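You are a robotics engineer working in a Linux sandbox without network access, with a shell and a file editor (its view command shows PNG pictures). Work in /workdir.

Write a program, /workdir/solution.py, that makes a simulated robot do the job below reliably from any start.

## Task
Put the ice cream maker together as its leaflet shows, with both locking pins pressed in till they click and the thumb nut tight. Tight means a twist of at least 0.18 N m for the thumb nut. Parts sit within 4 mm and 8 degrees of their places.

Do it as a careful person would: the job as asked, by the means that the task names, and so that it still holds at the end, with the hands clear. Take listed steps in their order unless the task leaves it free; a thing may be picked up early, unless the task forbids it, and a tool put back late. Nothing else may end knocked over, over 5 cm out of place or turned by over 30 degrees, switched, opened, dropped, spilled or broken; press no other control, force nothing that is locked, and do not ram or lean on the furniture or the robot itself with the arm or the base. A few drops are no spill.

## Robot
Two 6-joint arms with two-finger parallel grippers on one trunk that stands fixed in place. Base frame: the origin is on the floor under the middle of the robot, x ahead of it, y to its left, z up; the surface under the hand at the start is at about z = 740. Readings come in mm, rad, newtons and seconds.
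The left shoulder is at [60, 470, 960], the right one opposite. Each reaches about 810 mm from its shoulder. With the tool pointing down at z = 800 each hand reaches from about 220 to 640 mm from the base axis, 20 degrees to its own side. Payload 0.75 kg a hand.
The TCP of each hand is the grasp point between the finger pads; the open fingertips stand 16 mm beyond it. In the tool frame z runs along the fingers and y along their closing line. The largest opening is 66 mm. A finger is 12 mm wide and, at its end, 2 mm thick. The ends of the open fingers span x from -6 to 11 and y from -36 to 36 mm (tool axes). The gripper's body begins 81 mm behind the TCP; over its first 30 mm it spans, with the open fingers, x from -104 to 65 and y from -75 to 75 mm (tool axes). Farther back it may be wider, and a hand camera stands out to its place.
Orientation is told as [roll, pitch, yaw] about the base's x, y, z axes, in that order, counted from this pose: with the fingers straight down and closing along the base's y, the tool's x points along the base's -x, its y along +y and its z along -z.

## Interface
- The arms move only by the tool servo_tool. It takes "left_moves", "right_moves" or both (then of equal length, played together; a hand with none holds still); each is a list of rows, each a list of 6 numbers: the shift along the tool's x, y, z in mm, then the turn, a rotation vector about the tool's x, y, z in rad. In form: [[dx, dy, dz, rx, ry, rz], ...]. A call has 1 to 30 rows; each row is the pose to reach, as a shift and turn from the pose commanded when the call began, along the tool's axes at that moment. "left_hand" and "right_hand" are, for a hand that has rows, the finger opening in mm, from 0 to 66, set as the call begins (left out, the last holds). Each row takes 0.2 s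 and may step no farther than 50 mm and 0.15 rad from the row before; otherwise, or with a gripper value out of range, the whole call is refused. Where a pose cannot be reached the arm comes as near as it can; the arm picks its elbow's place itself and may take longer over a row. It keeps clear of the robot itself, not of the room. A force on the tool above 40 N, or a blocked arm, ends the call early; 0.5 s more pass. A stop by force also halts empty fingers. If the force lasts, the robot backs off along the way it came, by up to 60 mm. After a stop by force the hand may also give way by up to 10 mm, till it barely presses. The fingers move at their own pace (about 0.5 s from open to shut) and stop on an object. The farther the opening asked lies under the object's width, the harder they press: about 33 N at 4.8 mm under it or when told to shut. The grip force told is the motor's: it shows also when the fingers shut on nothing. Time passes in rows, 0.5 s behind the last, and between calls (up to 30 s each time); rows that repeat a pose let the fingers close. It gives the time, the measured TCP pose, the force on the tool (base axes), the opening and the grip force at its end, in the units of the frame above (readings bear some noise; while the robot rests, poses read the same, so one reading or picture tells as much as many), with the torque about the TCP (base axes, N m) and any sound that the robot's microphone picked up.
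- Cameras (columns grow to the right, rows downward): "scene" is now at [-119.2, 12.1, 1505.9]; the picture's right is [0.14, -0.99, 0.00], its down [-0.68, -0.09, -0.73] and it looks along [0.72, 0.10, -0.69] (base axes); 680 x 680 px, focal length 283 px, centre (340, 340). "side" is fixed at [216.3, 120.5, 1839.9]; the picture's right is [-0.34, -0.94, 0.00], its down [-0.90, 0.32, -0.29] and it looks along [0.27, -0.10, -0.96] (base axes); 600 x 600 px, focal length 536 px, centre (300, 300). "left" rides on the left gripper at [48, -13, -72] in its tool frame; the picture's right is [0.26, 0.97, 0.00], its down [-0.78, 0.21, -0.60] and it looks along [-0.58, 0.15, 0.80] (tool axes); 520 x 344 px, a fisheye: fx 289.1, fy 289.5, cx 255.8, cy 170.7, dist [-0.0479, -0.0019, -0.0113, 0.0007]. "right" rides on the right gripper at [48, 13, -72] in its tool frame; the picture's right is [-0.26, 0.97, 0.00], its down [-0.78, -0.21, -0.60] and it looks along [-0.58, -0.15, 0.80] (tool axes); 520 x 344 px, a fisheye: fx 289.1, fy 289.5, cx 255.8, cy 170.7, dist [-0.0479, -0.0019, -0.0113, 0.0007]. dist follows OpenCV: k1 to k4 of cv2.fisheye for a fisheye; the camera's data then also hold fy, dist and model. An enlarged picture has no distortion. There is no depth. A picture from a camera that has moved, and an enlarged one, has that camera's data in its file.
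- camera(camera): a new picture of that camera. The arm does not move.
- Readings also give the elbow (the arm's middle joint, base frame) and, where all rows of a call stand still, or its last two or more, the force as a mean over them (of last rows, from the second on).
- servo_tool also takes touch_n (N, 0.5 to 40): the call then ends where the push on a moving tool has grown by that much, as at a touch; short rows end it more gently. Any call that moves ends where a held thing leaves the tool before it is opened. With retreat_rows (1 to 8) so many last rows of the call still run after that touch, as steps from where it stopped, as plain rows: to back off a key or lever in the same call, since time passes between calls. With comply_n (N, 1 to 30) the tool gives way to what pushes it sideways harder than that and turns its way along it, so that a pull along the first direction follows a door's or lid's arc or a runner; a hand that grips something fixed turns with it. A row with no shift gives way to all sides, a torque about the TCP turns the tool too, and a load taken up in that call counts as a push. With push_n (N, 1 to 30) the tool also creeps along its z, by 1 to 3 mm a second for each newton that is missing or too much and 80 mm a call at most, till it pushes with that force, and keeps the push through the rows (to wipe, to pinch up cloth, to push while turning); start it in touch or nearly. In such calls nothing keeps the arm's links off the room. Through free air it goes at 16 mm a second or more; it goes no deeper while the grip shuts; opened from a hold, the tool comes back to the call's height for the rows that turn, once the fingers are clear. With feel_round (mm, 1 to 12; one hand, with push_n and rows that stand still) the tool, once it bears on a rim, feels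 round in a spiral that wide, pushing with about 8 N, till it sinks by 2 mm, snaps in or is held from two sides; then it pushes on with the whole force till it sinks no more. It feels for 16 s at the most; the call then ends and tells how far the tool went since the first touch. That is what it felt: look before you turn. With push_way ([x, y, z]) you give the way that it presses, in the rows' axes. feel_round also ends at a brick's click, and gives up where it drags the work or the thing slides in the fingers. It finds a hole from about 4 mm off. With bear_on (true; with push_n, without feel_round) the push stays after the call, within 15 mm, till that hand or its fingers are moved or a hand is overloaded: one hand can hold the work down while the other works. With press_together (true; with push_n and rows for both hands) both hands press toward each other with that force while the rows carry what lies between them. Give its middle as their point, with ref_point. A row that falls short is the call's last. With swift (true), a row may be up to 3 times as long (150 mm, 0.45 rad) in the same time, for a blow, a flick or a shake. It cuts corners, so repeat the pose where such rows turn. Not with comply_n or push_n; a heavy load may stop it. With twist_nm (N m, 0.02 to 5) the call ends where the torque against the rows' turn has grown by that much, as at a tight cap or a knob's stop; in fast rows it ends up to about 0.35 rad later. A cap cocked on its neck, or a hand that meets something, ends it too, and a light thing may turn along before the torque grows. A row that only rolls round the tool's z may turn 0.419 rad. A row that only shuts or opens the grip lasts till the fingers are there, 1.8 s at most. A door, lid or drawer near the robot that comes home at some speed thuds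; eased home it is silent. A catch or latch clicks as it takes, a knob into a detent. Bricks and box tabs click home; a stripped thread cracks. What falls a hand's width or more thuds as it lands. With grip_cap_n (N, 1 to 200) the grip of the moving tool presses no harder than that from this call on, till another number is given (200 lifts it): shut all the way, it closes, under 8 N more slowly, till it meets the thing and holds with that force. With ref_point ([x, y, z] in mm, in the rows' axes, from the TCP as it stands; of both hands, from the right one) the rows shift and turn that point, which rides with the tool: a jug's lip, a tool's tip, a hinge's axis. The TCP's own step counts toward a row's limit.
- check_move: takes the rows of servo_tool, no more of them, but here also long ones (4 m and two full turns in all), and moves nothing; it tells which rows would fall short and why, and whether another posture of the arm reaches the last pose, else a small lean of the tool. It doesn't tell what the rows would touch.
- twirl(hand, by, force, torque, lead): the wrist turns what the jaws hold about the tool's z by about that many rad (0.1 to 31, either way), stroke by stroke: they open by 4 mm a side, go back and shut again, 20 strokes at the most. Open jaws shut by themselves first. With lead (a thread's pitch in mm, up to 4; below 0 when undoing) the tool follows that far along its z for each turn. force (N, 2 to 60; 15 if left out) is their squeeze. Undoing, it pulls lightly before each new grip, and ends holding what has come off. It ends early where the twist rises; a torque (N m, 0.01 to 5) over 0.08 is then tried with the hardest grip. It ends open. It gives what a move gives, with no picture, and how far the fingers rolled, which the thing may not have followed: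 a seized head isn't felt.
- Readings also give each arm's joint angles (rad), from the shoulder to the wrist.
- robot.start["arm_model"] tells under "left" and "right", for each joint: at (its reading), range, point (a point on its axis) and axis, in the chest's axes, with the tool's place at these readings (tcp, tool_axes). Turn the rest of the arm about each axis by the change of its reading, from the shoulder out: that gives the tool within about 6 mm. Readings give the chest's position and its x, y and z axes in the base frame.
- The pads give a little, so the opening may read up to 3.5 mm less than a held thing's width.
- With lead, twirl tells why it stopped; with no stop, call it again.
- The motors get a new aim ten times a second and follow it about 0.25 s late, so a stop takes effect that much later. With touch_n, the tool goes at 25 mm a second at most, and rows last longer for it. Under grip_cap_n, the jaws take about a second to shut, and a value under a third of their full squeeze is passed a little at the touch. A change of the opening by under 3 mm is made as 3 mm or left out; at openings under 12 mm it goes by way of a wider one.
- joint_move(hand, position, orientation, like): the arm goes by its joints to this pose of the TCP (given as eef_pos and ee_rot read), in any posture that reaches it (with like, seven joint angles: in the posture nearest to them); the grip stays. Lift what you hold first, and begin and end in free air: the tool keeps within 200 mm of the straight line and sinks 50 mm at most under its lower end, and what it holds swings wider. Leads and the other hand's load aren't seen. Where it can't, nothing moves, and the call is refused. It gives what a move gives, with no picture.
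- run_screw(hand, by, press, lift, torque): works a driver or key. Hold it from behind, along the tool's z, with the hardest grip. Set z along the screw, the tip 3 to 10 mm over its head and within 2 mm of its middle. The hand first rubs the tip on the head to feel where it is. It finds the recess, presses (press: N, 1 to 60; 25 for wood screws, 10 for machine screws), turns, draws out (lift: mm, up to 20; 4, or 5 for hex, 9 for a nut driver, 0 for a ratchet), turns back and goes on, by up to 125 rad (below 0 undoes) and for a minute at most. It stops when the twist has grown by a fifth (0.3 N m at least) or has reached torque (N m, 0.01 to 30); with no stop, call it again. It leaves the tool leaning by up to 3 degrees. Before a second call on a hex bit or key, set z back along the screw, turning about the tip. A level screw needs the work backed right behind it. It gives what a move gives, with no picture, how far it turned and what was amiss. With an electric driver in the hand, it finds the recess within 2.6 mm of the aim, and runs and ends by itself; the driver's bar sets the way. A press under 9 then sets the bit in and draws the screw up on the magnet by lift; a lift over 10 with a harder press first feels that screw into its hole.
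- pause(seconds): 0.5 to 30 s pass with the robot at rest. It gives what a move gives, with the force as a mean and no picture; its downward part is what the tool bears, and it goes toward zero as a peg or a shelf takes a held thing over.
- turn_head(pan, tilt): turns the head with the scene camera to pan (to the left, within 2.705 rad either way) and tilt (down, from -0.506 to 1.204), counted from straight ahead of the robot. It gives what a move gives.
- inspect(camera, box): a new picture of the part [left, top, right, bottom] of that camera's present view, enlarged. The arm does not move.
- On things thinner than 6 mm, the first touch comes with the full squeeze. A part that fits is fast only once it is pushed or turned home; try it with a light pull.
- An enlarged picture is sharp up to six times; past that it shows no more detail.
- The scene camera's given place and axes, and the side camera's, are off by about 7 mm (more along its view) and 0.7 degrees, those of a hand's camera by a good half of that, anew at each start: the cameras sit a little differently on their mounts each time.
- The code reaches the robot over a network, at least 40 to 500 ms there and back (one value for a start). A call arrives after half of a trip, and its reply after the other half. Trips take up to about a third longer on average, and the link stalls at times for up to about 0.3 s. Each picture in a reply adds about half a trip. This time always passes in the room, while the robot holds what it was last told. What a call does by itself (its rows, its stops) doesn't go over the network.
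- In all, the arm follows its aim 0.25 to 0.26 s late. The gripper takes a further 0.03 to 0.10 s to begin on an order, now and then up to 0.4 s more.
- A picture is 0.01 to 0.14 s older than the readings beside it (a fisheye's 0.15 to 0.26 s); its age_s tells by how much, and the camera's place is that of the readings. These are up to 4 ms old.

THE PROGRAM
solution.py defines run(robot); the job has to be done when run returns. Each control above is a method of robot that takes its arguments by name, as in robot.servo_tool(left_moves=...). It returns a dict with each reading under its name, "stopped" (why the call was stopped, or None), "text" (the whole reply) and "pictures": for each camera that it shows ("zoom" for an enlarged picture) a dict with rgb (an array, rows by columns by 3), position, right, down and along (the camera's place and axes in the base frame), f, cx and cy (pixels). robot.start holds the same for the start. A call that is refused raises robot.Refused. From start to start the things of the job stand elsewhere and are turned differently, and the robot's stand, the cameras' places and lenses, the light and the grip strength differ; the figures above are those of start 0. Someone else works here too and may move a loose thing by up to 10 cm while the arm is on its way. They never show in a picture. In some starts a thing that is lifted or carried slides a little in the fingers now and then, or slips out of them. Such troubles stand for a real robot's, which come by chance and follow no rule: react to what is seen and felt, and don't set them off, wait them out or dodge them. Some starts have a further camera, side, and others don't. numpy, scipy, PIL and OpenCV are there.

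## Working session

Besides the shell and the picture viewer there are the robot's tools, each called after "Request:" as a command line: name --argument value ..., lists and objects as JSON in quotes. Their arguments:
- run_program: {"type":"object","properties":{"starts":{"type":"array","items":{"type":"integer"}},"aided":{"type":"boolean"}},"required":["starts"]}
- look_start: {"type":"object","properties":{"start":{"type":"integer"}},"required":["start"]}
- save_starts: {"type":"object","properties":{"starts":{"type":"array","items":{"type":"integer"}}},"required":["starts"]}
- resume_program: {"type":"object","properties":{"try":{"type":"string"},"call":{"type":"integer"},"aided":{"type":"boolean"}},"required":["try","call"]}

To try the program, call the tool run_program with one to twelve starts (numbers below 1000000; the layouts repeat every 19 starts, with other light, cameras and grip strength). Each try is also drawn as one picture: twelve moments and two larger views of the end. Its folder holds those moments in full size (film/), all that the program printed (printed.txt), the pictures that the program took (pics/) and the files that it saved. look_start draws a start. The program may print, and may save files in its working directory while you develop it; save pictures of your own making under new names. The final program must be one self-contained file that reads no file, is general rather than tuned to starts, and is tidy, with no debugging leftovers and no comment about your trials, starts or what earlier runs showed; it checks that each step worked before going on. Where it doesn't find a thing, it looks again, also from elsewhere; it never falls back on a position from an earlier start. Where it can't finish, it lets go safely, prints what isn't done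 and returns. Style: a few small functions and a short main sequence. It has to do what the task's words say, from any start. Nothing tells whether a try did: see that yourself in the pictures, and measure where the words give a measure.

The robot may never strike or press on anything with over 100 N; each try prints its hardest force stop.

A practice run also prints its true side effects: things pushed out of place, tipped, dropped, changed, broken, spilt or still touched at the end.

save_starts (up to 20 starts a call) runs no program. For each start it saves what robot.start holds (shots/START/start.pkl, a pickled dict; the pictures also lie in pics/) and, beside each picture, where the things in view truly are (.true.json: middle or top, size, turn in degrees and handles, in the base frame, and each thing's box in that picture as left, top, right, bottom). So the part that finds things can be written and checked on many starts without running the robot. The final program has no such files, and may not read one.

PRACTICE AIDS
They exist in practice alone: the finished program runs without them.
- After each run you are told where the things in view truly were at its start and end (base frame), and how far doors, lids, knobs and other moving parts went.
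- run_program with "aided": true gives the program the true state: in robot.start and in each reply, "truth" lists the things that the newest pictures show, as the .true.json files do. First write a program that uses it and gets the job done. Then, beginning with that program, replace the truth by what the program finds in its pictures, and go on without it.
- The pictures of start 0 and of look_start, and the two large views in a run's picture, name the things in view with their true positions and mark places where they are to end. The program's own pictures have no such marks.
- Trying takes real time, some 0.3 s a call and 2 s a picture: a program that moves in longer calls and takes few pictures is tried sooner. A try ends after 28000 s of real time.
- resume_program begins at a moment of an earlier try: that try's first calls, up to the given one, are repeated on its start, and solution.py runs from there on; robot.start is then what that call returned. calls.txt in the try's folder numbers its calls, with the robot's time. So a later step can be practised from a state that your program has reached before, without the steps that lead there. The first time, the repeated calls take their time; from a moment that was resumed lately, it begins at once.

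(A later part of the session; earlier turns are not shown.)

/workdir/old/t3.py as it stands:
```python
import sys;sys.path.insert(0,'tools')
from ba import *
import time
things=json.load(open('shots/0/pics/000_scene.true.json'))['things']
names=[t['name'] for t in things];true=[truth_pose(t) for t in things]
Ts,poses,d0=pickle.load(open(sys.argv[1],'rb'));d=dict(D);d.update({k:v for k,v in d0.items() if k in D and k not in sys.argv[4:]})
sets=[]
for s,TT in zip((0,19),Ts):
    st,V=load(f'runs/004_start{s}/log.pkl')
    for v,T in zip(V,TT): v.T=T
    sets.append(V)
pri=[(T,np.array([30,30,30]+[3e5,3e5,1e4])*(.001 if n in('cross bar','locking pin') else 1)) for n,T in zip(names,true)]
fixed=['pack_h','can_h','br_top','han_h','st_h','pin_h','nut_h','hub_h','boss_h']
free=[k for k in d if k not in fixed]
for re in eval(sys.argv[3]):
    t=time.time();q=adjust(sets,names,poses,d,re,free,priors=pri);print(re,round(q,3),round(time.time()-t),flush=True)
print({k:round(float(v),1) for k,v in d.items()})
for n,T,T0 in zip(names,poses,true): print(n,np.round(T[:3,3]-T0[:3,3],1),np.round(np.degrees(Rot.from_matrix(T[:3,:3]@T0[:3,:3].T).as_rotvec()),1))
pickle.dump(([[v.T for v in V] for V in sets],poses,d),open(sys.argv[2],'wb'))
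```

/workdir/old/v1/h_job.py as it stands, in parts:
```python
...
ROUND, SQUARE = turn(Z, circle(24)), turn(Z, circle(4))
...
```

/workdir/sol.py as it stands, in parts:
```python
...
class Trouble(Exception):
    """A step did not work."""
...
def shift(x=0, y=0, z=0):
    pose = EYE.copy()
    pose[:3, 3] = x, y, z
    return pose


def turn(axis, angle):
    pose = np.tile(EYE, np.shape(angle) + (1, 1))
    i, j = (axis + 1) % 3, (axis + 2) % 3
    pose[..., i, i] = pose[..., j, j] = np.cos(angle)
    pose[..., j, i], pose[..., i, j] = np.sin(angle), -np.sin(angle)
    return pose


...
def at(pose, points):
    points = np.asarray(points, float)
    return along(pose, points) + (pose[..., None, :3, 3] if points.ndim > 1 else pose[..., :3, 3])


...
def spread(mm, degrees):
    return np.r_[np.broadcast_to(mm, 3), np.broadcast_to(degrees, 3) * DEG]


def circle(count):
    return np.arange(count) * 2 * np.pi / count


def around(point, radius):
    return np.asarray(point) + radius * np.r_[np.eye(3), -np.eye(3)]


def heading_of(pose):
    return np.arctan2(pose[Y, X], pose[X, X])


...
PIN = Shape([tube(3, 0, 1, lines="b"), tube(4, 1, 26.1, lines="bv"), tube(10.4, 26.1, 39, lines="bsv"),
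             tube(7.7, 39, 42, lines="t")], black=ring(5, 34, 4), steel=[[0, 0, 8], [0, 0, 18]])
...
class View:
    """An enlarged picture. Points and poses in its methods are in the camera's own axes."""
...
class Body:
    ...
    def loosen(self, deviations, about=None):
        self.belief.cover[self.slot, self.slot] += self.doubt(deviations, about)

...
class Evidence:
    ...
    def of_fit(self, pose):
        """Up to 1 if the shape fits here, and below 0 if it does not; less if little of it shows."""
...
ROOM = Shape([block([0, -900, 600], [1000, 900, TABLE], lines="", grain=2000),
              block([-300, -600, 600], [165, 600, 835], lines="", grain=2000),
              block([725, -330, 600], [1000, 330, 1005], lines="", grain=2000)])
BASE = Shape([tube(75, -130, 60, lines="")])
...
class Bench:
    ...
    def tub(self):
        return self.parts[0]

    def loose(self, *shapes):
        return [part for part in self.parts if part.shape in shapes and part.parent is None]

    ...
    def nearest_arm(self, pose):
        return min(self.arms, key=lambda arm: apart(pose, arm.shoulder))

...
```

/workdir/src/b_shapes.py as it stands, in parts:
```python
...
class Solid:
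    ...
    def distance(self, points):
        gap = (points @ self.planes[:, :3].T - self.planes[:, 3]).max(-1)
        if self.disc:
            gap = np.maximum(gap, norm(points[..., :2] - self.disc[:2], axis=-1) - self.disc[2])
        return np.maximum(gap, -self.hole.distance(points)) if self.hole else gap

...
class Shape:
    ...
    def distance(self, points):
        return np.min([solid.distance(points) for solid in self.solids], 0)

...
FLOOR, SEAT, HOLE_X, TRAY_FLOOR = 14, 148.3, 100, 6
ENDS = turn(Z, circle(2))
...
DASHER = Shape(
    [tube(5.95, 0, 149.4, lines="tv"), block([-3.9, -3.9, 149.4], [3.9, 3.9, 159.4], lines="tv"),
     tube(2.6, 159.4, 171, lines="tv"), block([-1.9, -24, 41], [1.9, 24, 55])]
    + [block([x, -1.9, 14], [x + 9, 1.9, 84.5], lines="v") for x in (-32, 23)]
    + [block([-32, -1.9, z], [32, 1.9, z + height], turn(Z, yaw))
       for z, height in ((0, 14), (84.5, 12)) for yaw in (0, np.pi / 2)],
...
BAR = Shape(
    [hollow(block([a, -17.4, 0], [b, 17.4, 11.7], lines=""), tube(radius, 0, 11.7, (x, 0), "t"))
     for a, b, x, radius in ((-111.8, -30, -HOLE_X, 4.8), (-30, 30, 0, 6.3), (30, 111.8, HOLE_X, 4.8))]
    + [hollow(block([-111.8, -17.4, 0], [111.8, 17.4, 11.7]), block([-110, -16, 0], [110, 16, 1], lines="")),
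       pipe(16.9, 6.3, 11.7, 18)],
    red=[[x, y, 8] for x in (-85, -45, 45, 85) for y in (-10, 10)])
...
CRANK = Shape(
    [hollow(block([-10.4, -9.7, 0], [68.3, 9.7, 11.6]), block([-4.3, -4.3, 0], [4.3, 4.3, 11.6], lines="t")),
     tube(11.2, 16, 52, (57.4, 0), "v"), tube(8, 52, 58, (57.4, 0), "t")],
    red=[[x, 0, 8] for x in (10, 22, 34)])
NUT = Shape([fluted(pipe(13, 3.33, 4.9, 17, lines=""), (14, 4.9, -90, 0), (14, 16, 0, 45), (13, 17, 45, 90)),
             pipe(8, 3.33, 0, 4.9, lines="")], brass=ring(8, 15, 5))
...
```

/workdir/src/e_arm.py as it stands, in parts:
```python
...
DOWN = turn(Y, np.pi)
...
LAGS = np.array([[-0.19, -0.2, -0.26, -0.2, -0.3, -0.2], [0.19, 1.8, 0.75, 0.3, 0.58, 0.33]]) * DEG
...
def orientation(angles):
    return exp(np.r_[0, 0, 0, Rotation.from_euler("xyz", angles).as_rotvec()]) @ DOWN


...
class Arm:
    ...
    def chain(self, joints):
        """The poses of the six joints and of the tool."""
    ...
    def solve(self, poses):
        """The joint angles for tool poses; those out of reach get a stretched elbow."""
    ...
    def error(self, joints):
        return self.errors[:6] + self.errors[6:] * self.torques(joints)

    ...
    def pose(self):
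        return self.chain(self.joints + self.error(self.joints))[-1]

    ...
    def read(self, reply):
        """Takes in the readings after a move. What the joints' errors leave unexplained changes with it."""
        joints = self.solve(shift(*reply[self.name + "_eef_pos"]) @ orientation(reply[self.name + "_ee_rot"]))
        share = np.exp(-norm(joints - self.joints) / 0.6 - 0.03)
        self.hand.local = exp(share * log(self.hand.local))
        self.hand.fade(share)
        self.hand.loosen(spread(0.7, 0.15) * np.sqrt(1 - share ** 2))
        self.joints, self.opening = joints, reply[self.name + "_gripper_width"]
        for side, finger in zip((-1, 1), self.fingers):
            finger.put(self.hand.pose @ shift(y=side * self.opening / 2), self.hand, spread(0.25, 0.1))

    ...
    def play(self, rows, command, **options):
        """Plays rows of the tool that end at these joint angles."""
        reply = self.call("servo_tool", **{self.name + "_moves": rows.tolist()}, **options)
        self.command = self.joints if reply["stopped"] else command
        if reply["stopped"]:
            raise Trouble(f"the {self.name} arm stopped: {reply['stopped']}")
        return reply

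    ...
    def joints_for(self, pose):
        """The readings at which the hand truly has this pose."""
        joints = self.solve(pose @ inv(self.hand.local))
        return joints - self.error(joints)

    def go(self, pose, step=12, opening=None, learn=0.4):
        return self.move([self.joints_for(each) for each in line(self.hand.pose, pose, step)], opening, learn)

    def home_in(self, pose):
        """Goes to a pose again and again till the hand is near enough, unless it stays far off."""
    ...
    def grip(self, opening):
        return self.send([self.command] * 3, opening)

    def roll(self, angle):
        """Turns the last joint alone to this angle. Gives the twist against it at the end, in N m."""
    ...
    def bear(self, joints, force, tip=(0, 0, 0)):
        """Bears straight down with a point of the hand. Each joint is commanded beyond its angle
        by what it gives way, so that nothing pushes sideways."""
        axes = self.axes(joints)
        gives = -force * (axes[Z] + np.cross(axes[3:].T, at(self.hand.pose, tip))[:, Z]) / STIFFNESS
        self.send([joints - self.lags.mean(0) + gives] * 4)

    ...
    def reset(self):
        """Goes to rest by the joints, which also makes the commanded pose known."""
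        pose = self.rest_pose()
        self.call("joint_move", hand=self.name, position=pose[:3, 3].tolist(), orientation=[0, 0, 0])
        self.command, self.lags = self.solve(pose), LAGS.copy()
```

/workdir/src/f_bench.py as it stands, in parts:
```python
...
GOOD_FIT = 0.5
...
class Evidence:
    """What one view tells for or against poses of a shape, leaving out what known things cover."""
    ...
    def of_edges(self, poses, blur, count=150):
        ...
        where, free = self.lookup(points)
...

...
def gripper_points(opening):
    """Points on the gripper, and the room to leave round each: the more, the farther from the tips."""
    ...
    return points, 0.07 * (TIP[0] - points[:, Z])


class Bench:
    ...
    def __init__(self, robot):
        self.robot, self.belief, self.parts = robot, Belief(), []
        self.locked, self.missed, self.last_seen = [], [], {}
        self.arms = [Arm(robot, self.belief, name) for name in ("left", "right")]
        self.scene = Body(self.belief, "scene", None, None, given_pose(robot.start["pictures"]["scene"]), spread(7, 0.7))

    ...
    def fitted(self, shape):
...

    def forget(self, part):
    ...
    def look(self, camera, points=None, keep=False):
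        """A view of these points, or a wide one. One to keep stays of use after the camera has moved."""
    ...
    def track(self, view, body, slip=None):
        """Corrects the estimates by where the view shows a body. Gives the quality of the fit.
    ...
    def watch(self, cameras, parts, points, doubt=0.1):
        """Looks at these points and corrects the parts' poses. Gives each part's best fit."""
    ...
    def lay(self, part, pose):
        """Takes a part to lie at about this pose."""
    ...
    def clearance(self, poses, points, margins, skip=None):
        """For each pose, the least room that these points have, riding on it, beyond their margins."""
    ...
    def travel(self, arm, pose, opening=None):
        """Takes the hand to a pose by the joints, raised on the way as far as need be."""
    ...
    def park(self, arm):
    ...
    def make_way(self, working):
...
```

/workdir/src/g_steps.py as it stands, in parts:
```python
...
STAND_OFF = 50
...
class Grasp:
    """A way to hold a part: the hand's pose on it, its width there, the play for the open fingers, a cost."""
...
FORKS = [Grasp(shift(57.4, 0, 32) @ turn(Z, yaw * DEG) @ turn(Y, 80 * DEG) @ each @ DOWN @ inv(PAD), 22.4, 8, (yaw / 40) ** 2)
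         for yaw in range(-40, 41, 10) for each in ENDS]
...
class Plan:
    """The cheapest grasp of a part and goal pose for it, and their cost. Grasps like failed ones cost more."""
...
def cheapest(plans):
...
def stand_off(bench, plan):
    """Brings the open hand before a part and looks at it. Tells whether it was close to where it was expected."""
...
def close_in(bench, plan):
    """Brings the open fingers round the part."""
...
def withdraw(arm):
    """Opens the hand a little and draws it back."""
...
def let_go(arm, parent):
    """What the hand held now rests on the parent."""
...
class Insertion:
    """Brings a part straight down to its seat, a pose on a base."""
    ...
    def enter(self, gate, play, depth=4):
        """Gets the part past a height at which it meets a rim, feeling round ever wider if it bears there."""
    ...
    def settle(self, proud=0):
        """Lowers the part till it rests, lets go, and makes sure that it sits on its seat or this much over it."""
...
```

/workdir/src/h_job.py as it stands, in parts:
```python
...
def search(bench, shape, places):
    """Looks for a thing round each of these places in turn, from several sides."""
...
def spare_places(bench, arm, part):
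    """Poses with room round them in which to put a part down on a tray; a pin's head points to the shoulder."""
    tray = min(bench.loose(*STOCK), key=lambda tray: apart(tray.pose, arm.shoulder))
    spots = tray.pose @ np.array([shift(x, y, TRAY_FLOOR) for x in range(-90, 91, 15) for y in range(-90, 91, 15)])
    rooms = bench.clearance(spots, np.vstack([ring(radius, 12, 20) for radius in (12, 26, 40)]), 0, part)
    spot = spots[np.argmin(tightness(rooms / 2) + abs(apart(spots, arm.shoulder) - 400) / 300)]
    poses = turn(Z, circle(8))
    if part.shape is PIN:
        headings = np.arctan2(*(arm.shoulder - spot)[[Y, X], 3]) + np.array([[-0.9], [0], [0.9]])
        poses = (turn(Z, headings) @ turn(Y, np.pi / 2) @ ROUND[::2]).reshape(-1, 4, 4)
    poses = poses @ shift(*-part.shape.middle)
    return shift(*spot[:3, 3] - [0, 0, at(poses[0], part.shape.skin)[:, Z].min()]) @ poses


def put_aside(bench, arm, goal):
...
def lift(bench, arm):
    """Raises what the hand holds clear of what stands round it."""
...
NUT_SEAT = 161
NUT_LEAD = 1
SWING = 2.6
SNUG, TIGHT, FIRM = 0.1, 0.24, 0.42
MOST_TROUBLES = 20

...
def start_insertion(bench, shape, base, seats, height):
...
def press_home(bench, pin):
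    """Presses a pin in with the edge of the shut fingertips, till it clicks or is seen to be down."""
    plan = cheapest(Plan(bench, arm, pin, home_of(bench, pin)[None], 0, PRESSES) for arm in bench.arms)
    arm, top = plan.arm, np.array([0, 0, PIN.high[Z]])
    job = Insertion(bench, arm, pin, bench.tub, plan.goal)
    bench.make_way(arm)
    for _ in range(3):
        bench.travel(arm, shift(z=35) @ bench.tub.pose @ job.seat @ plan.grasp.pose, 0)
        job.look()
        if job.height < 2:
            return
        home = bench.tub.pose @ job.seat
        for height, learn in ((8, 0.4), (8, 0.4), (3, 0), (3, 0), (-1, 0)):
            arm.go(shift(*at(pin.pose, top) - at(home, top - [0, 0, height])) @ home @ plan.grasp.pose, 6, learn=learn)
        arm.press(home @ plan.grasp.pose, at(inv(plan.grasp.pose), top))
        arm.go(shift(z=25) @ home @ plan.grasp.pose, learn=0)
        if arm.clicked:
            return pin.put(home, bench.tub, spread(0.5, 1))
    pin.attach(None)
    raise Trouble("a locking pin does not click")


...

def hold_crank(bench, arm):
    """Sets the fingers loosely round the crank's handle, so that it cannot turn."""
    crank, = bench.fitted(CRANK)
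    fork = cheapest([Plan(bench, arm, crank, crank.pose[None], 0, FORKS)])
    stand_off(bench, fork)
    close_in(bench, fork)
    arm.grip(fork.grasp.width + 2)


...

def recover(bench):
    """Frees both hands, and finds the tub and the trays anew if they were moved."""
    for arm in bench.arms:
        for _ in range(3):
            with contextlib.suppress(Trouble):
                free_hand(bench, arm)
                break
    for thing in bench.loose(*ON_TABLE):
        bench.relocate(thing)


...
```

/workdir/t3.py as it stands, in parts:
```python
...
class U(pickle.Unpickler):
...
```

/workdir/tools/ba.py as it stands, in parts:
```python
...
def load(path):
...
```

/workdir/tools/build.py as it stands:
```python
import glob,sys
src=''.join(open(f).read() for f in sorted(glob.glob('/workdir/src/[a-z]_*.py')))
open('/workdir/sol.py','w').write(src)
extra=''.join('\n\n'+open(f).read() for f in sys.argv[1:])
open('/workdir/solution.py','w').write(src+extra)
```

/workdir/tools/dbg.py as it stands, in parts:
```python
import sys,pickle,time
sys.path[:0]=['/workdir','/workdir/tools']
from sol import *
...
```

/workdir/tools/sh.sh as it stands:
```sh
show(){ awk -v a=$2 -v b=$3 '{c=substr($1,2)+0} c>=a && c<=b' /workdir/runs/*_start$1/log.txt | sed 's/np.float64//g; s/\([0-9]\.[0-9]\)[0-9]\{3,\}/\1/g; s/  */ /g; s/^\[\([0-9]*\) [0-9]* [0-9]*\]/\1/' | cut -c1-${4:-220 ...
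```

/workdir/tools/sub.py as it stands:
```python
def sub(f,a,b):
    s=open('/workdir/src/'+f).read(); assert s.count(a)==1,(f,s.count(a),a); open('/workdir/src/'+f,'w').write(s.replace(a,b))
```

```bash
cd /workdir; cat > /tmp/ed.py <<'E'
import sys,re;sys.path.insert(0,'/workdir/tools')
from sub import sub
s=open('/workdir/src/h_job.py').read()
a=s.index('def hold_crank');b=s.index('def recover')
new='''def find_crank(bench):
    """Finds out how far the crank has been turned, and with it the dasher."""
    crank, = bench.fitted(CRANK)
    bench.make_way(None)
    view = bench.look(bench.scene, around(crank.pose[:3, 3], 100))
    if (bench.track(view, crank) or 0) < GOOD_FIT:
        turns = turn(Z, circle(90))
        best = Evidence(view, CRANK, []).of_edges(crank.parent.pose @ turns @ crank.local, 4).argmax()
        crank.parent.local = crank.parent.local @ turns[best]
        crank.parent.loosen(spread(0, [0, 0, 4]))
        bench.track(view, crank)
    return crank


def hold_crank(bench):
    """Sets the fingers of one hand loosely round the crank's handle, so that it cannot turn. Gives that arm."""
    crank = find_crank(bench)
    fork = cheapest(Plan(bench, arm, crank, crank.pose[None], 0, FORKS) for arm in bench.arms)
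    stand_off(bench, fork)
    close_in(bench, fork)
    fork.arm.grip(fork.grasp.width + 2)
    bench.missed.pop()
    return fork.arm


def over_nut(job, height=0):
    """The hand's pose at the start of a stroke, with the nut towards the middle of the pads."""
    arm, nut = job.arm, job.part
    joints = np.r_[arm.joints_for(job.base.pose @ shift(*nut.local[:3, 3]) @ shift(z=22 + height) @ DOWN)[:5], -SWING]
    return arm.chain(joints + arm.error(joints))[-1] @ arm.hand.local @ shift(-1)


def stroke(job, friction):
    """Turns the nut at once as far as it surely runs free, then step by step till it is tight or the fingers slide.
    Bearing down on it keeps the dasher from turning within the crank's play. Gives the last twist."""
    arm, nut = job.arm, job.part
    arm.grip(0)
    if abs(arm.opening - 26) > 3:
        raise Trouble("the thumb nut is not between the fingers")
    place, lowest, twist = arm.joints[:5], arm.hand.pose[Z, 3] - 2.5, 0
    free = (job.height - 2.5) * 2 * np.pi / NUT_LEAD
    if free > 0.5:
        arm.roll(min(free - SWING, SWING))
    if free < 2 * SWING:
        arm.bear(np.r_[place, arm.joints[5]], 22)
    while arm.command[5] < SWING - 0.2 and twist < TIGHT and arm.opening > 24.6 and arm.hand.pose[Z, 3] > lowest:
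        twist = arm.roll(min(arm.command[5] + (0.45 if twist < SNUG else 0.25), SWING)) - friction
    arm.bear(np.r_[place, arm.joints[5]], 0)
    arm.grip(35)
    nut.local = shift(z=-(arm.joints[5] + SWING) * NUT_LEAD / (2 * np.pi)) @ nut.local
    return twist


def watch_nut(job):
    """Looks at the nut after it has been turned; tells whether it shows."""
    job.part.loosen(spread(0.4, [0, 0, 8]))
    points = around(job.part.pose[:3, 3], 55)
    return job.bench.watch([job.arm.camera], [job.bench.tub, job.part], points)[-1] > GOOD_FIT


def tighten(bench, nut):
    """Screws the nut down till several strokes have ended at more than the twist that is asked for."""
    nut.loosen(spread(0.5, [0, 0, 8]))
    holder = hold_crank(bench)
    arm, = set(bench.arms) - {holder}
    job = Insertion(bench, arm, nut, nut.parent, nut.parent.pose @ shift(z=NUT_SEAT))
    bench.travel(arm, over_nut(job, 45), 35)
    job.look()
    friction = np.mean([arm.roll(angle - SWING) for angle in (0.4, 0.8, 1.2, 1.6)])
    arm.roll(-SWING)
    for height in (22, 10):
        arm.go(over_nut(job, height), 8, learn=0.7)
    for _ in range(18):
        if bench.tight_strokes < TIGHT_STROKES:
            arm.roll(-SWING)
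            watch_nut(job)
            arm.home_in(over_nut(job))
            bench.tight_strokes += stroke(job, friction) > TIGHT
    arm.go(arm.hand.pose @ shift(z=-STAND_OFF))
    withdraw(holder)
    if watch_nut(job) and job.height > 2:
        bench.tight_strokes = 0
    if bench.tight_strokes < TIGHT_STROKES:
        raise Trouble("the thumb nut is not tight")
    bench.locked.append(nut)


def fit_nut(bench):
    if bench.fitted(NUT):
        return tighten(bench, *bench.fitted(NUT))
    job = start_insertion(bench, NUT, *bench.fitted(DASHER), shift(z=NUT_SEAT) @ ROUND, 60)
    job.enter(10, 0.5, 3.5)
    job.settle(proud=5)
    bench.tight_strokes = 0


def free_hand(bench, arm, may_carry):
    """Puts down what the hand still holds, on a tray or else where it is, and takes the hand out of the way."""
    arm.lags = LAGS.copy()
    if may_carry and arm.load and arm.load is not bench.tub and arm.grip(0) and arm.opening > 1:
        lift(bench, arm)
        hold = Grasp(inv(arm.load.local), arm.opening, 5, 0)
        plan = Plan(bench, arm, arm.load, spare_places(bench, arm, arm.load), 40, [hold])
        put_aside(bench, arm, plan.goal)
    elif arm.load:
        part = arm.load
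        bench.lay(part, part.pose) if part is bench.tub else bench.forget(part)
        let_go(arm, None)
    elif bench.clearance(arm.hand.pose[None], *gripper_points(arm.opening))[0] < 15:
        withdraw(arm)
    bench.park(arm)
    arm.reset()


'''
open('/workdir/src/h_job.py','w').write(s[:a]+new+s[b:])
sub('h_job.py','SNUG, TIGHT, FIRM = 0.1, 0.24, 0.42\n','SNUG, TIGHT = 0.1, 0.24\nTIGHT_STROKES = 4\n')
sub('h_job.py','''        for _ in range(3):
            with contextlib.suppress(Trouble):
                free_hand(bench, arm)
''','''        for attempt in range(5):
            with contextlib.suppress(Trouble):
                free_hand(bench, arm, attempt < 3)
''')
sub('f_bench.py','self.locked, self.missed, self.last_seen = [], [], {}','self.locked, self.missed, self.last_seen, self.tight_strokes = [], [], {}, 0')
E
python3 /tmp/ed.py; cat t3.py | head -30
```

```text
import sys,pickle,os,json
sys.path[:0]=['/workdir']
from sol import *
np.set_printoptions(precision=2,suppress=True,linewidth=200)
import sol
class U(pickle.Unpickler):
    def persistent_load(s,k): return None if k=='robot' else getattr(sol,k[6:]) if k.startswith('class ') else {'F0':FINGERS[0],'F1':FINGERS[1]}.get(k) or getattr(sol,k)
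if __name__=='__main__':
  b=U(open('runs/015_start41/ck_pin.pkl','rb')).load()
  for p in b.parts: print(p.name,p.pose[:3,3],np.degrees(np.arctan2(p.pose[1,0],p.pose[0,0])))
  st,rec=pickle.load(open('runs/018_start41/rec.pkl','rb'))
  print([(k,v) for r in rec for k,v in r[2].items() if 'snap' in str(v) and k!='text'])
  for s in range(19):
    T=json.load(open('shots/%d/pics/000_scene.true.json'%s))['things']
    print(s,[(t['centre'][:2],t['yaw']) for t in T if t['name'] in('ice cream tub','hand crank','dasher')])
```

```bash
cd /workdir; cat > /tmp/ed.py <<'E'
import sys,re;sys.path.insert(0,'/workdir/tools')
from sub import sub
s=open('/workdir/src/h_job.py').read()
a=s.index('def find_crank');b=s.index('def hold_crank')
new='''def find_crank(bench):
    """Looks whether the crank has been turned, and with it the dasher."""
    crank, = bench.fitted(CRANK)
    dasher, turns = crank.parent, turn(Z, circle(90))
    bench.make_way(None)
    evidence = Evidence(bench.look(bench.scene, around(crank.pose[:3, 3], 100)), CRANK, [])
    best = turns[evidence.of_edges(dasher.pose @ turns @ crank.local, 4).argmax()]
    if evidence.of_fit(dasher.pose @ best @ crank.local) > max(0, evidence.of_fit(crank.pose) + 0.25):
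        dasher.local = dasher.local @ best
        dasher.loosen(spread(0, [0, 0, 3]))
    return crank


'''
open('/workdir/src/h_job.py','w').write(s[:a]+new+s[b:])
sub('h_job.py','''    place, lowest, twist = arm.joints[:5], arm.hand.pose[Z, 3] - 2.5, 0
    free = (job.height - 2.5) * 2 * np.pi / NUT_LEAD
''','''    place, free = arm.joints[:5], (job.height - 2.5) * 2 * np.pi / NUT_LEAD
''')
sub('h_job.py','''arm.joints[5]], 22)
''','''arm.joints[5]], 22)
    lowest, twist = arm.hand.pose[Z, 3] - 2, 0
''')
E
python3 /tmp/ed.py; python3 tools/build.py; ls runs/035_start159/ck_* runs/035_start161/ck_7* runs/035_start158/ck_1[345]* runs/035_start158/ck_tr*; cat > /tmp/t.py <<'E'
import sys,glob,time;sys.path.insert(0,'/workdir')
from t3 import *
for s in (159,161,160,153):
    f=sorted(glob.glob('/workdir/runs/035_start%d/ck_7_*.pkl'%s))[0]
    b=U(open(f,'rb')).load();bar,=b.loose(BAR);arm=b.nearest_arm(bar.pose)
    t=time.time();p=Plan(b,arm,bar,b.tub.pose@shift(z=SEAT)@ENDS,210-SEAT)
    g=p.grasp
    print(s,bar.pose[:3,3],'yaw',np.degrees(heading_of(bar.pose)),'tilt',np.degrees(np.arccos(bar.pose[2,2])),'cost',p.cost,g.width,g.opening,g.pose[:3,1],g.pose[:3,2],arm.solve(bar.pose@g.pose),arm.solve(p.goal@g.pose),time.time()-t)
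    a=Plan(b,arm,bar,spare_places(b,arm,bar),40);print('  aside',a.cost,a.goal[:3,3])
E
python3 /tmp/t.py
```

```text
runs/035_start158/ck_13_644.pkl
runs/035_start158/ck_14_699.pkl
runs/035_start158/ck_14_739.pkl
runs/035_start158/ck_14_786.pkl
runs/035_start158/ck_14_827.pkl
runs/035_start158/ck_14_839.pkl
runs/035_start158/ck_14_853.pkl
runs/035_start158/ck_trouble_172.pkl
runs/035_start158/ck_trouble_287.pkl
runs/035_start158/ck_trouble_727.pkl
runs/035_start158/ck_trouble_774.pkl
runs/035_start158/ck_trouble_814.pkl
runs/035_start158/ck_trouble_830.pkl
runs/035_start158/ck_trouble_844.pkl
runs/035_start158/ck_trouble_856.pkl
runs/035_start159/ck_0_31.pkl
runs/035_start159/ck_1_78.pkl
runs/035_start159/ck_2_106.pkl
runs/035_start159/ck_3_135.pkl
runs/035_start159/ck_4_162.pkl
runs/035_start159/ck_5_191.pkl
runs/035_start159/ck_6_232.pkl
runs/035_start159/ck_7_278.pkl
runs/035_start159/ck_7_312.pkl
runs/035_start159/ck_7_322.pkl
runs/035_start159/ck_7_345.pkl
runs/035_start159/ck_7_363.pkl
runs/035_start159/ck_7_381.pkl
runs/035_start159/ck_7_399.pkl
runs/035_start159/ck_7_417.pkl
runs/035_start159/ck_trouble_303.pkl
runs/035_start159/ck_trouble_314.pkl
runs/035_start159/ck_trouble_337.pkl
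runs/035_start159/ck_trouble_355.pkl
runs/035_start159/ck_trouble_373.pkl
runs/035_start159/ck_trouble_391.pkl
runs/035_start159/ck_trouble_409.pkl
runs/035_start159/ck_trouble_427.pkl
runs/035_start161/ck_7_278.pkl
runs/035_start161/ck_7_300.pkl
runs/035_start161/ck_7_320.pkl
runs/035_start161/ck_7_331.pkl
159 [273.62 340.26 746.97] yaw 90.47470669034342 tilt 22.680682817733476 cost 8.466576312340447 33.8 49.8 [ 0.87 -0.5  -0.  ] [ 0.07  0.12 -0.99] [-0.77  0.16  2.62  0.86  0.32 -1.08] [-1.06  0.47  1.4   0.1   1.17  2.41] 0.6987473964691162
  aside 8.317605074925575 [388.53 265.67 745.99]
161 [281.06 310.71 748.81] yaw 89.55453943073174 tilt 28.38548835910789 cost 11.095472006104325 33.8 49.8 [ 0.87 -0.5  -0.  ] [ 0.14  0.24 -0.96] [-0.86  0.23  2.48  0.67  0.46 -0.97] [-1.11  0.51  1.36  0.13  1.02  2.69] 0.7605142593383789
  aside 11.553913867489266 [327.82 177.49 745.99]
160 [332.09 202.72 756.73] yaw 89.71565522204979 tilt 0.7122993838364013 cost 0.8737055969535865 34.8 50.8 [0. 1. 0.] [ 0.14  0.   -0.99] [-0.82  0.51  1.89  0.12  0.86 -2.46] [-1.05  0.65  1.12 -0.09  1.26  0.64] 0.2515604496002197
  aside 1.2242728720949854 [342.51 188.9  746.44]
153 [354.89 399.95 755.31] yaw -120.65167032766539 tilt 3.9412105462050637 cost 1.2232406643573446 34.8 50.8 [0. 1. 0.] [ 0.28  0.   -0.96] [-0.03  0.37  2.21 -0.47  0.75  2.46] [-1.17  0.67  1.11  0.28  1.31 -1.41] 0.3158891201019287
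  aside 1.7023629474936979 [344.24 289.78 746.26]
```

```bash
cd /workdir; for s in 7 9 12 2 6 8; do python3 - <<E
import json
T=json.load(open('shots/$s/pics/000_scene.true.json'))['things']
print($s,[(t['name'],t['centre'],t['yaw'],t['tilt']) for t in T if t['name'] in('cross bar','ice pack tray')])
E
done; . tools/sh.sh; grep -h "detect cross\|SIGHT cross" runs/035_start159/log.txt runs/035_start161/log.txt | cut -c1-160 | head -14; show 161 318 345 150 | grep -v " pic \| move"; ls runs/035_start159/v0[789]*
```

```text
7 [('cross bar', [272.0, 340.0, 755.0], 90.0, 21), ('ice pack tray', [420.0, 355.0, 755.0], -90.0, 0)]
9 [('cross bar', [279.0, 313.0, 756.0], 90.0, 28), ('ice pack tray', [420.0, 255.0, 755.0], -90.0, 0)]
12 [('cross bar', [358.0, 370.0, 765.0], -99.0, 0), ('ice pack tray', [456.0, 340.0, 755.0], -89.0, 0)]
2 [('cross bar', [335.0, 305.0, 765.0], -90.0, 0), ('ice pack tray', [420.0, 305.0, 755.0], -90.0, 0)]
6 [('cross bar', [354.0, 398.0, 764.0], 73.0, 4)]
8 [('cross bar', [335.0, 205.0, 765.0], -90.0, 0), ('ice pack tray', [420.0, 205.0, 755.0], -90.0, 0)]
[17 40 150] detect cross bar 5 2.55 [271. 339. 756.] tilt 21 12.4s
[295 615 2288] SIGHT cross bar tilt 20 TRUE ([272.0, 340.0, 755.0], 90.0, 21) est-true [-2.5 -0.9  0.4]
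[297 616 2294] SIGHT cross bar tilt 21 TRUE ([272.0, 340.0, 755.0], 90.0, 21) est-true [-2.3 -1.   0.5]
[327 673 2454] detect cross bar 3 2.85 [243. 255. 749.] tilt 1 2.4s
[329 680 2478] SIGHT cross bar tilt 1 TRUE ([245.0, 256.0, 749.0], 90.0, 0) est-true [-1.5 -0.7  0.4]
[331 683 2486] SIGHT cross bar tilt 1 TRUE ([245.0, 256.0, 749.0], 90.0, 0) est-true [-1.2 -1.1  0.8]
[347 707 2561] SIGHT cross bar tilt 0 TRUE ([245.0, 256.0, 749.0], 90.0, 0) est-true [-1.8 -0.8  0.6]
[349 710 2569] SIGHT cross bar tilt 0 TRUE ([245.0, 256.0, 749.0], 90.0, 0) est-true [-1.5 -0.9  0.8]
[365 735 2649] SIGHT cross bar tilt 1 TRUE ([245.0, 256.0, 749.0], 90.0, 0) est-true [-1.5 -0.9  0.5]
[367 738 2658] SIGHT cross bar tilt 2 TRUE ([245.0, 256.0, 749.0], 90.0, 0) est-true [-1.7 -0.7  1. ]
[383 762 2729] SIGHT cross bar tilt 0 TRUE ([245.0, 256.0, 749.0], 90.0, 0) est-true [-1.8 -0.4  0.7]
[385 764 2736] SIGHT cross bar tilt 0 TRUE ([245.0, 256.0, 749.0], 90.0, 0) est-true [-1.7 -0.8  0.6]
[401 790 2813] SIGHT cross bar tilt 0 TRUE ([245.0, 256.0, 749.0], 90.0, 0) est-true [-1.2 -1.   1.1]
[403 792 2821] SIGHT cross bar tilt 1 TRUE ([245.0, 256.0, 749.0], 90.0, 0) est-true [-1.1 -1.2  1. ]
320 CHECKPOINT 7_320 call 320
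320 plan left cross bar [281. 311. 749.] cost 81.63 w 34.80 50.80 pitch 48 q [-1.1 0.7 2.1 0.7 1.2 -0.3] [-0.8 0.5 1.7 -1.1 0.7 -1.4] 0.5s
320 plan left cross bar [281. 311. 749.] cost 89.97 w 34.80 50.80 pitch 56 q [ 0.1 0.7 2.7 -1.9 1.1 -2.3] [-0.6 1.1 1.2 -0.5 1.8 2.7] 0.8s
323 Trouble: the cross bar is not where it was
323 CHECKPOINT trouble_323 call 323
331 CHECKPOINT 7_331 call 331
336 detect cross bar 3 2.74 [310. 342. 763.] tilt 13 1.0s
336 plan left cross bar [312. 342. 755.] cost 2.23 w 34.80 50.80 pitch 8 q [-0.7 0.2 2.5 0.7 0.4 0.3] [-1. 0.6 1.2 -0.1 1.3 -2.4] 0.1s
338 SIGHT cross bar tilt 16 TRUE ([312.0, 344.0, 763.0], 88.0, 15) est-true [-2.2 -1.6 1. ]
340 SIGHT cross bar tilt 18 TRUE ([312.0, 344.0, 763.0], 88.0, 15) est-true [-2.2 -1.6 0.7]
342 grip left 0 34.70 33.20 [0.2, -3.0, 0.7]
runs/035_start159/v070.jpg
runs/035_start159/v071.jpg
runs/035_start159/v072.jpg
runs/035_start159/v073.jpg
runs/035_start159/v074.jpg
runs/035_start159/v075.jpg
runs/035_start159/v076.jpg
runs/035_start159/v077.jpg
runs/035_start159/v078.jpg
runs/035_start159/v079.jpg
runs/035_start159/v080.jpg
runs/035_start159/v081.jpg
runs/035_start159/v082.jpg
runs/035_start159/v083.jpg
runs/035_start159/v084.jpg
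runs/035_start159/v085.jpg
runs/035_start159/v086.jpg
runs/035_start159/v087.jpg
runs/035_start159/v088.jpg
runs/035_start159/v089.jpg
runs/035_start159/v090.jpg
runs/035_start159/v091.jpg
runs/035_start159/v092.jpg
runs/035_start159/v093.jpg
runs/035_start159/v094.jpg
runs/035_start159/v095.jpg
runs/035_start159/v096.jpg
runs/035_start159/v097.jpg
runs/035_start159/v098.jpg
runs/035_start159/v099.jpg
```

```bash
cd /workdir; cat > /tmp/t.py <<'E'
import sys,glob,time,re;sys.path.insert(0,'/workdir')
from t3 import *
b=U(open('/workdir/runs/035_start159/ck_7_278.pkl','rb')).load()
for f in sorted(glob.glob('/workdir/runs/03[0-5]_start*/rec.pkl')):
    if not re.search('body',open(f.replace('rec.pkl','log.txt')).read()) and '159' not in f and '161' not in f: continue
    st,rec=pickle.load(open(f,'rb'));last=None
    for i,(k,kw,r) in enumerate(rec):
        if 'meet' in r['text']:
            l=[x for x in r['text'].split('\n') if 'meet' in x][0];name=l.split()[0]
            arm=b.arms[name=='right'];H=shift(*r[name+'_eef_pos'])@orientation(r[name+'_ee_rot']);q=arm.solve(H)
            pts,m=gripper_points(r[name+'_gripper_width']);P=at(H,pts)
            d=ROOM.solids[1].distance(P);j=d.argmin();d2=BASE.distance(at(inv(arm.shoulder),P));j2=d2.argmin()
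            s=(f[14:26],'tcp',H[:3,3].round(),'q',q.round(1),'plat %.0f'%d[j],P[j].round(),pts[j].round(),'base %.0f'%d2[j2],pts[j2].round(),l[l.index('meet'):][:70])
            if last is None or norm(H-last)>8: print(i+1,*s)
            last=H
E
python3 /tmp/t.py | cut -c1-260
```

```text
296 035_start159 tcp [251. 319. 804.] q [-1.1  0.1  2.5  0.8  0.7  2.9] plat 1 [154. 282. 836.] [ 20.  75. -75.] base 62 [-104.   25. -135.] meet the robot's body; short by 13.0 mm and 0.017 rad)
313 035_start159 tcp [268. 305. 809.] q [-1.1  0.3  2.3  0.6  1.  -0.1] plat 10 [175. 267. 844.] [  6. -75. -75.] base 130 [ 65. -35. -78.] meet the robot's body; short by 4.0 mm and 0.017 rad)
332 035_start159 tcp [245. 252. 768.] q [-0.9  0.3  2.3  0.2  0.7 -2.6] plat 5 [170. 222. 840.] [ 20.  75. -75.] base 132 [-104.   25.  -88.] meet the robot's body; short by 4.0 mm and 0.0 rad)
350 035_start159 tcp [246. 242. 779.] q [-1.1  0.4  2.1  0.3  1.  -2.8] plat 3 [168. 194. 836.] [ 20.  75. -75.] base 156 [-104.   25.  -88.] meet the robot's body; short by 7.0 mm and 0.0 rad)
352 035_start159 tcp [239. 259. 782.] q [-1.1  0.5  2.1  0.3  1.1 -2.8] plat 1 [163. 205. 836.] [ 20.  75. -75.] base 149 [-104.   25.  -88.] meet the robot's body; short by 4.0 mm and 0.017 rad)
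353 035_start159 tcp [233. 278. 786.] q [-1.   0.5  2.1  0.3  1.2 -2.8] plat 2 [159. 218. 837.] [ 20.  75. -75.] base 142 [-104.   25.  -88.] meet the robot's body; short by 6.0 mm and 0.017 rad)
354 035_start159 tcp [229. 290. 791.] q [-1.   0.5  2.1  0.3  1.2 -2.8] plat 6 [157. 226. 841.] [ 20.  75. -75.] base 139 [-104.   25.  -88.] meet the robot's body; short by 7.0 mm and 0.035 rad)
368 035_start159 tcp [246. 250. 766.] q [-0.9  0.3  2.3  0.1  0.6 -2.6] plat 5 [170. 222. 837.] [ 20.  75. -75.] base 133 [-104.   25.  -88.] meet the robot's body; short by 5.0 mm and 0.0 rad)
386 035_start159 tcp [246. 242. 778.] q [-1.   0.5  2.1  0.3  1.  -2.8] plat 4 [169. 193. 835.] [ 20.  75. -75.] base 156 [-104.   25.  -88.] meet the robot's body; short by 9.0 mm and 0.0 rad)
388 035_start159 tcp [240. 259. 782.] q [-1.   0.5  2.1  0.3  1.1 -2.8] plat 2 [165. 205. 837.] [ 20.  75. -75.] base 149 [-104.   25.  -88.] meet the robot's body; short by 6.0 mm and 0.017 rad)
389 035_start159 tcp [234. 277. 785.] q [-1.   0.5  2.1  0.3  1.1 -2.8] plat 3 [161. 218. 838.] [ 20.  75. -75.] base 142 [-104.   25.  -88.] meet the robot's body; short by 3.0 mm and 0.017 rad)
390 035_start159 tcp [227. 294. 794.] q [-1.   0.5  2.1  0.3  1.2 -2.8] plat 6 [170. 229. 841.] [ 20.  61. -75.] base 138 [-104.   25.  -88.] meet the robot's body; short by 14.0 mm and 0.07 rad)
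404 035_start159 tcp [244. 256. 768.] q [-0.8  0.2  2.4 -0.3  0.3 -2.1] plat 3 [168. 288. 838.] [-21.  75. -75.] base 109 [-104.   25. -135.] meet the robot's body; short by 9.0 mm and 0.0 rad)
422 035_start159 tcp [247. 239. 780.] q [-1.1  0.4  2.1  0.3  1.  -2.8] plat 4 [169. 191. 837.] [ 20.  75. -75.] base 158 [-104.   25.  -88.] meet the robot's body; short by 8.0 mm and 0.0 rad)
424 035_start159 tcp [240. 255. 781.] q [-1.1  0.5  2.1  0.3  1.1 -2.8] plat 2 [164. 203. 837.] [ 20.  75. -75.] base 150 [-104.   25.  -88.] meet the robot's body; short by 8.0 mm and 0.017 rad)
425 035_start159 tcp [235. 272. 784.] q [-1.   0.5  2.1  0.3  1.1 -2.8] plat 2 [161. 213. 837.] [ 20.  75. -75.] base 143 [-104.   25.  -88.] meet the robot's body; short by 5.0 mm and 0.017 rad)
426 035_start159 tcp [229. 285. 788.] q [-1.   0.5  2.1  0.3  1.2 -2.8] plat 4 [156. 223. 839.] [ 20.  75. -75.] base 138 [-104.   25.  -88.] meet the robot's body; short by 21.0 mm and 0.105 rad)
282 035_start161 tcp [255. 310. 812.] q [-1.   0.   2.7  1.3  0.4  2.4] plat 4 [151. 341. 839.] [-35.  75. -75.] base 41 [-104.   25. -135.] meet the robot's body; short by 7.0 mm and 0.07 rad)
289 035_start161 tcp [266. 317. 802.] q [-0.9  0.1  2.7  1.1  0.4  2.5] plat 2 [160. 328. 837.] [-35.  75. -75.] base 44 [-104.   25. -135.] meet the robot's body; short by 4.0 mm and 0.017 rad)
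290 035_start161 tcp [256. 317. 799.] q [-0.9  0.1  2.7  1.   0.4  2.5] plat 2 [152. 325. 837.] [-35.  75. -75.] base 39 [-104.   25. -135.] meet the robot's body; short by 4.0 mm and 0.017 rad)
291 035_start161 tcp [236. 329. 816.] q [-0.9 -0.1  2.7  0.6  0.5  2.6] plat 8 [167. 318. 843.] [-25.  52. -47.] base 24 [-104.   25. -135.] meet the robot's body; short by 5.0 mm and 0.035 rad)
302 035_start161 tcp [276. 274. 805.] q [-1.1  0.6  2.   0.6  1.4  2.7] plat 8 [171. 207. 843.] [ -35.   75. -100.] base 155 [-104.   25.  -88.] meet the robot's body; short by 6.0 mm and 0.07 rad)
304 035_start161 tcp [278. 296. 779.] q [-1.1  0.6  2.   0.7  1.3  2.7] plat 5 [170. 234. 817.] [ -35.   75. -100.] base 137 [-104.   25.  -88.] meet the robot's body; short by 4.0 mm and 0.035 rad)
308 035_start161 tcp [284. 302. 772.] q [-1.1  0.7  2.1  0.7  1.2  2.7] plat 7 [172. 247. 807.] [ -35.   75. -100.] base 132 [-104.   25.  -88.] meet the robot's body; short by 10.0 mm and 0.105 rad)
829 035_start166 tcp [285. 144. 885.] q [-1.3  0.2  2.1  0.9  0.9  2.7] plat 57 [217. 160. 892.] [-25.  47. -47.] base 180 [-104.   25. -135.] meet the robot's body; short by 9.0 mm and 0.017 rad)
```

```bash
cd /workdir; cat > /tmp/ed.py <<'E'
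import sys,re;sys.path.insert(0,'/workdir/tools')
from sub import sub
sub('h_job.py','''    return shift(*spot[:3, 3] - [0, 0, at(poses[0], part.shape.skin)[:, Z].min()]) @ poses
''','''    poses = shift(*spot[:3, 3] - [0, 0, at(poses[0], part.shape.skin)[:, Z].min()]) @ poses
    rooms = bench.clearance(shift(z=6) @ poses, part.shape.skin, 0, part)
    return poses[rooms > rooms.max() - 3]
''')
E
python3 /tmp/ed.py; python3 tools/build.py; cat > /tmp/t.py <<'E'
import sys,glob,time;sys.path.insert(0,'/workdir')
from t3 import *
for f in ('159/ck_7_345','159/ck_7_278','160/ck_7_341','153/ck_10_385'):
    b=U(open('/workdir/runs/035_start%s.pkl'%f,'rb')).load()
    if '153' in f:
        pin=b.loose(PIN)[0];print(len(spare_places(b,b.arms[0],pin)));continue
    bar,=b.loose(BAR);arm=b.nearest_arm(bar.pose)
    t=time.time();p=Plan(b,arm,bar,b.tub.pose@shift(z=SEAT)@ENDS,210-SEAT)
    g=p.grasp
    print(f,bar.pose[:3,3],'yaw',np.degrees(heading_of(bar.pose)),'tilt',np.degrees(np.arccos(bar.pose[2,2])),'cost',p.cost,g.width,g.opening,g.pose[:3,1],g.pose[:3,2],arm.solve(bar.pose@g.pose),arm.solve(p.goal@g.pose),time.time()-t)
    P=spare_places(b,arm,bar);a=Plan(b,arm,bar,P,40);print('  aside',len(P),a.cost,a.goal[:3,3],np.degrees(heading_of(a.goal)))
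# find_crank offline on recorded scene views
import sol
for s,ck in ((158,'ck_14_699'),(158,'ck_14_839'),(157,'ck_14_858'),(164,'ck_14_563'),(166,None),(161,None)):
    d='/workdir/runs/035_start%d/'%s
    f=d+ck+'.pkl' if ck else sorted(glob.glob(d+'ck_14_*'))[0]
    b=U(open(f,'rb')).load();st,rec=pickle.load(open(d+'rec.pkl','rb'));n=int(f.split('_')[-1][:-4])
    k=[i for i in range(max(n-12,0),n+1) if rec[i][0]=='inspect' and rec[i][1]['camera']=='scene' and rec[i][2]['pictures']['zoom']['f']>900]
    for i in k:
        pic=dict(rec[i][2]['pictures']['zoom']);pic['rgb']=cv2.imdecode(pic['rgb'],1)
        v=View(pic,b.scene);crank,=b.fitted(CRANK);da=crank.parent;turns=turn(Z,circle(90))
        e=Evidence(v,CRANK,[]);sc=e.of_edges(da.pose@turns@crank.local,4);j=sc.argmax()
        tr=[(t['yaw']) for t in rec[i][2].get('truth',[]) if t['name']=='hand crank']
        print(s,n,i,'f',int(v.focus),'best',j*4,sc[j].round(2),sc[0].round(2),'fit',e.of_fit(da.pose@turns[j]@crank.local),e.of_fit(crank.pose),'est yaw',round(np.degrees(heading_of(crank.pose))),tr)
E
python3 /tmp/t.py
```

```text
159/ck_7_345 [243.54 254.95 740.76] yaw -89.1933559029885 tilt 1.4284500677773386 cost 6.64742435775701 34.8 50.8 [-0. -1.  0.] [-0.41  0.   -0.91] [-1.    0.49  2.09  0.24  0.95 -2.76] [-1.01  0.4   1.59 -0.21  0.76  0.48] 1.36075758934021
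  aside 6 6.397084914853819 [388.29 266.1  746.  ] -45.000000000000014
159/ck_7_278 [273.62 340.26 746.97] yaw 90.47470669034342 tilt 22.680682817733476 cost 8.466576312340447 33.8 49.8 [ 0.87 -0.5  -0.  ] [ 0.07  0.12 -0.99] [-0.77  0.16  2.62  0.86  0.32 -1.08] [-1.06  0.47  1.4   0.1   1.17  2.41] 0.33914828300476074
  aside 8 8.317605074925575 [388.53 265.67 745.99] 135.0
160/ck_7_341 [342.35 188.06 746.41] yaw 0.0 tilt 0.0 cost 1.5905856609864182 34.8 50.8 [-0. -1.  0.] [-0.14  0.   -0.99] [-0.74  0.57  1.81 -0.12  0.87  2.49] [-1.05  0.65  1.12 -0.09  1.26  0.65] 0.5306820869445801
  aside 2 2.6056043569402036 [341.92 189.54 746.36] 135.0
36
158 699 698 f 1864 best 0 0.3 0.3 fit 0.25064599483204114 0.38697318007662823 est yaw -180 [180.0]
158 839 836 f 1078 best 356 0.18 0.13 fit -0.07936507936507957 -0.045751633986928185 est yaw -177 [-179.0]
158 839 837 f 1345 best 300 0.1 0.0 fit 0.14648419150858175 0 est yaw -177 [-179.0]
158 839 838 f 1207 best 32 0.07 0.0 fit -0.39825218476903873 0.12588823911630925 est yaw -177 [-179.0]
157 858 857 f 1833 best 0 0.39 0.39 fit 0.6200345423143349 0.6315486470926883 est yaw -52 [-51.0]
164 563 562 f 1621 best 4 0.27 0.23 fit 0.5445134575569356 0.45833333333333315 est yaw -176 [-175.0]
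166 878 877 f 1892 best 0 0.27 0.27 fit 0.5491143317230273 0.5598497047772409 est yaw -62 [-58.0]
161 571 570 f 2051 best 0 0.4 0.4 fit 0.707070707070707 0.6868686868686869 est yaw -108 [-106.0]
```

```bash
cd /workdir; . tools/sh.sh; show 158 815 845 170 | grep -v " move"; ls runs/035_start158/v1[5-9]*|tail -14|tr '\n' ' '
```

```text
825 pic 181 scene f1089 tub 0.83 [10.1 -7.7 0. 0. 0. 0.2]
826 pic 182 scene f1345 tray 0.82 [-0. -0. 0. -0. -0. 0.]
827 pic 183 scene f1207 tray 0.88 [-0. -0. 0. -0. -0. -0.]
827 CHECKPOINT 14_827 call 827
827 plan right crank [335. 11. 909.] cost 5.29 w 22.40 38.40 pitch 80 q [ 1.6 0.7 1.6 -1.6 1.5 2.4] [ 1.6 0.7 1.6 -1.6 1.5 2.4] 0.2s
830 pic 184 right f780 crank 0.22 [-0. 0. 0. 0. -0. -0.]
830 Trouble: the crank is not where it was
830 CHECKPOINT trouble_830 call 830
837 pic 185 scene f1078 tub 0.88 [-0. -0. 0. -0. 0. -0.1]
838 pic 186 scene f1345 tray 0.81 [-0. -0. 0. -0. -0. 0.]
839 pic 187 scene f1207 tray 0.87 [-0. -0. 0. -0. -0. -0.]
839 CHECKPOINT 14_839 call 839
839 plan right crank [335. 11. 909.] cost 5.29 w 22.40 38.40 pitch 80 q [ 1.6 0.7 1.6 -1.6 1.5 2.4] [ 1.6 0.7 1.6 -1.6 1.5 2.4] 0.3s
842 pic 188 right f782 tub 0.47 [-0. 0. 0. 0. -0. 0.]
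842 pic 188 right f782 crank 0.66 [-1.1 -2. 5.8 4.5 -1.8 15.3]
842 SIGHT crank tilt 7 TRUE ([291.0, -1.0, 932.0], -179.0, 7) est-true [12. 8.9 7.3]
844 pic 189 right f785 crank 0.44 [ 0. 0. 0. 0. 0. -0.]
844 Trouble: the crank is not where it was
844 CHECKPOINT trouble_844 call 844
runs/035_start158/v183.jpg runs/035_start158/v184.jpg runs/035_start158/v185.jpg runs/035_start158/v186.jpg runs/035_start158/v187.jpg runs/035_start158/v188.jpg runs/035_start158/v189.jpg runs/035_start158/v190.jpg runs/035_start158/v191.jpg runs/035_start158/v192.jpg runs/035_start158/v193.jpg runs/035_start158/v194.jpg runs/035_start158/v195.jpg runs/035_start158/v196.jpg 
```

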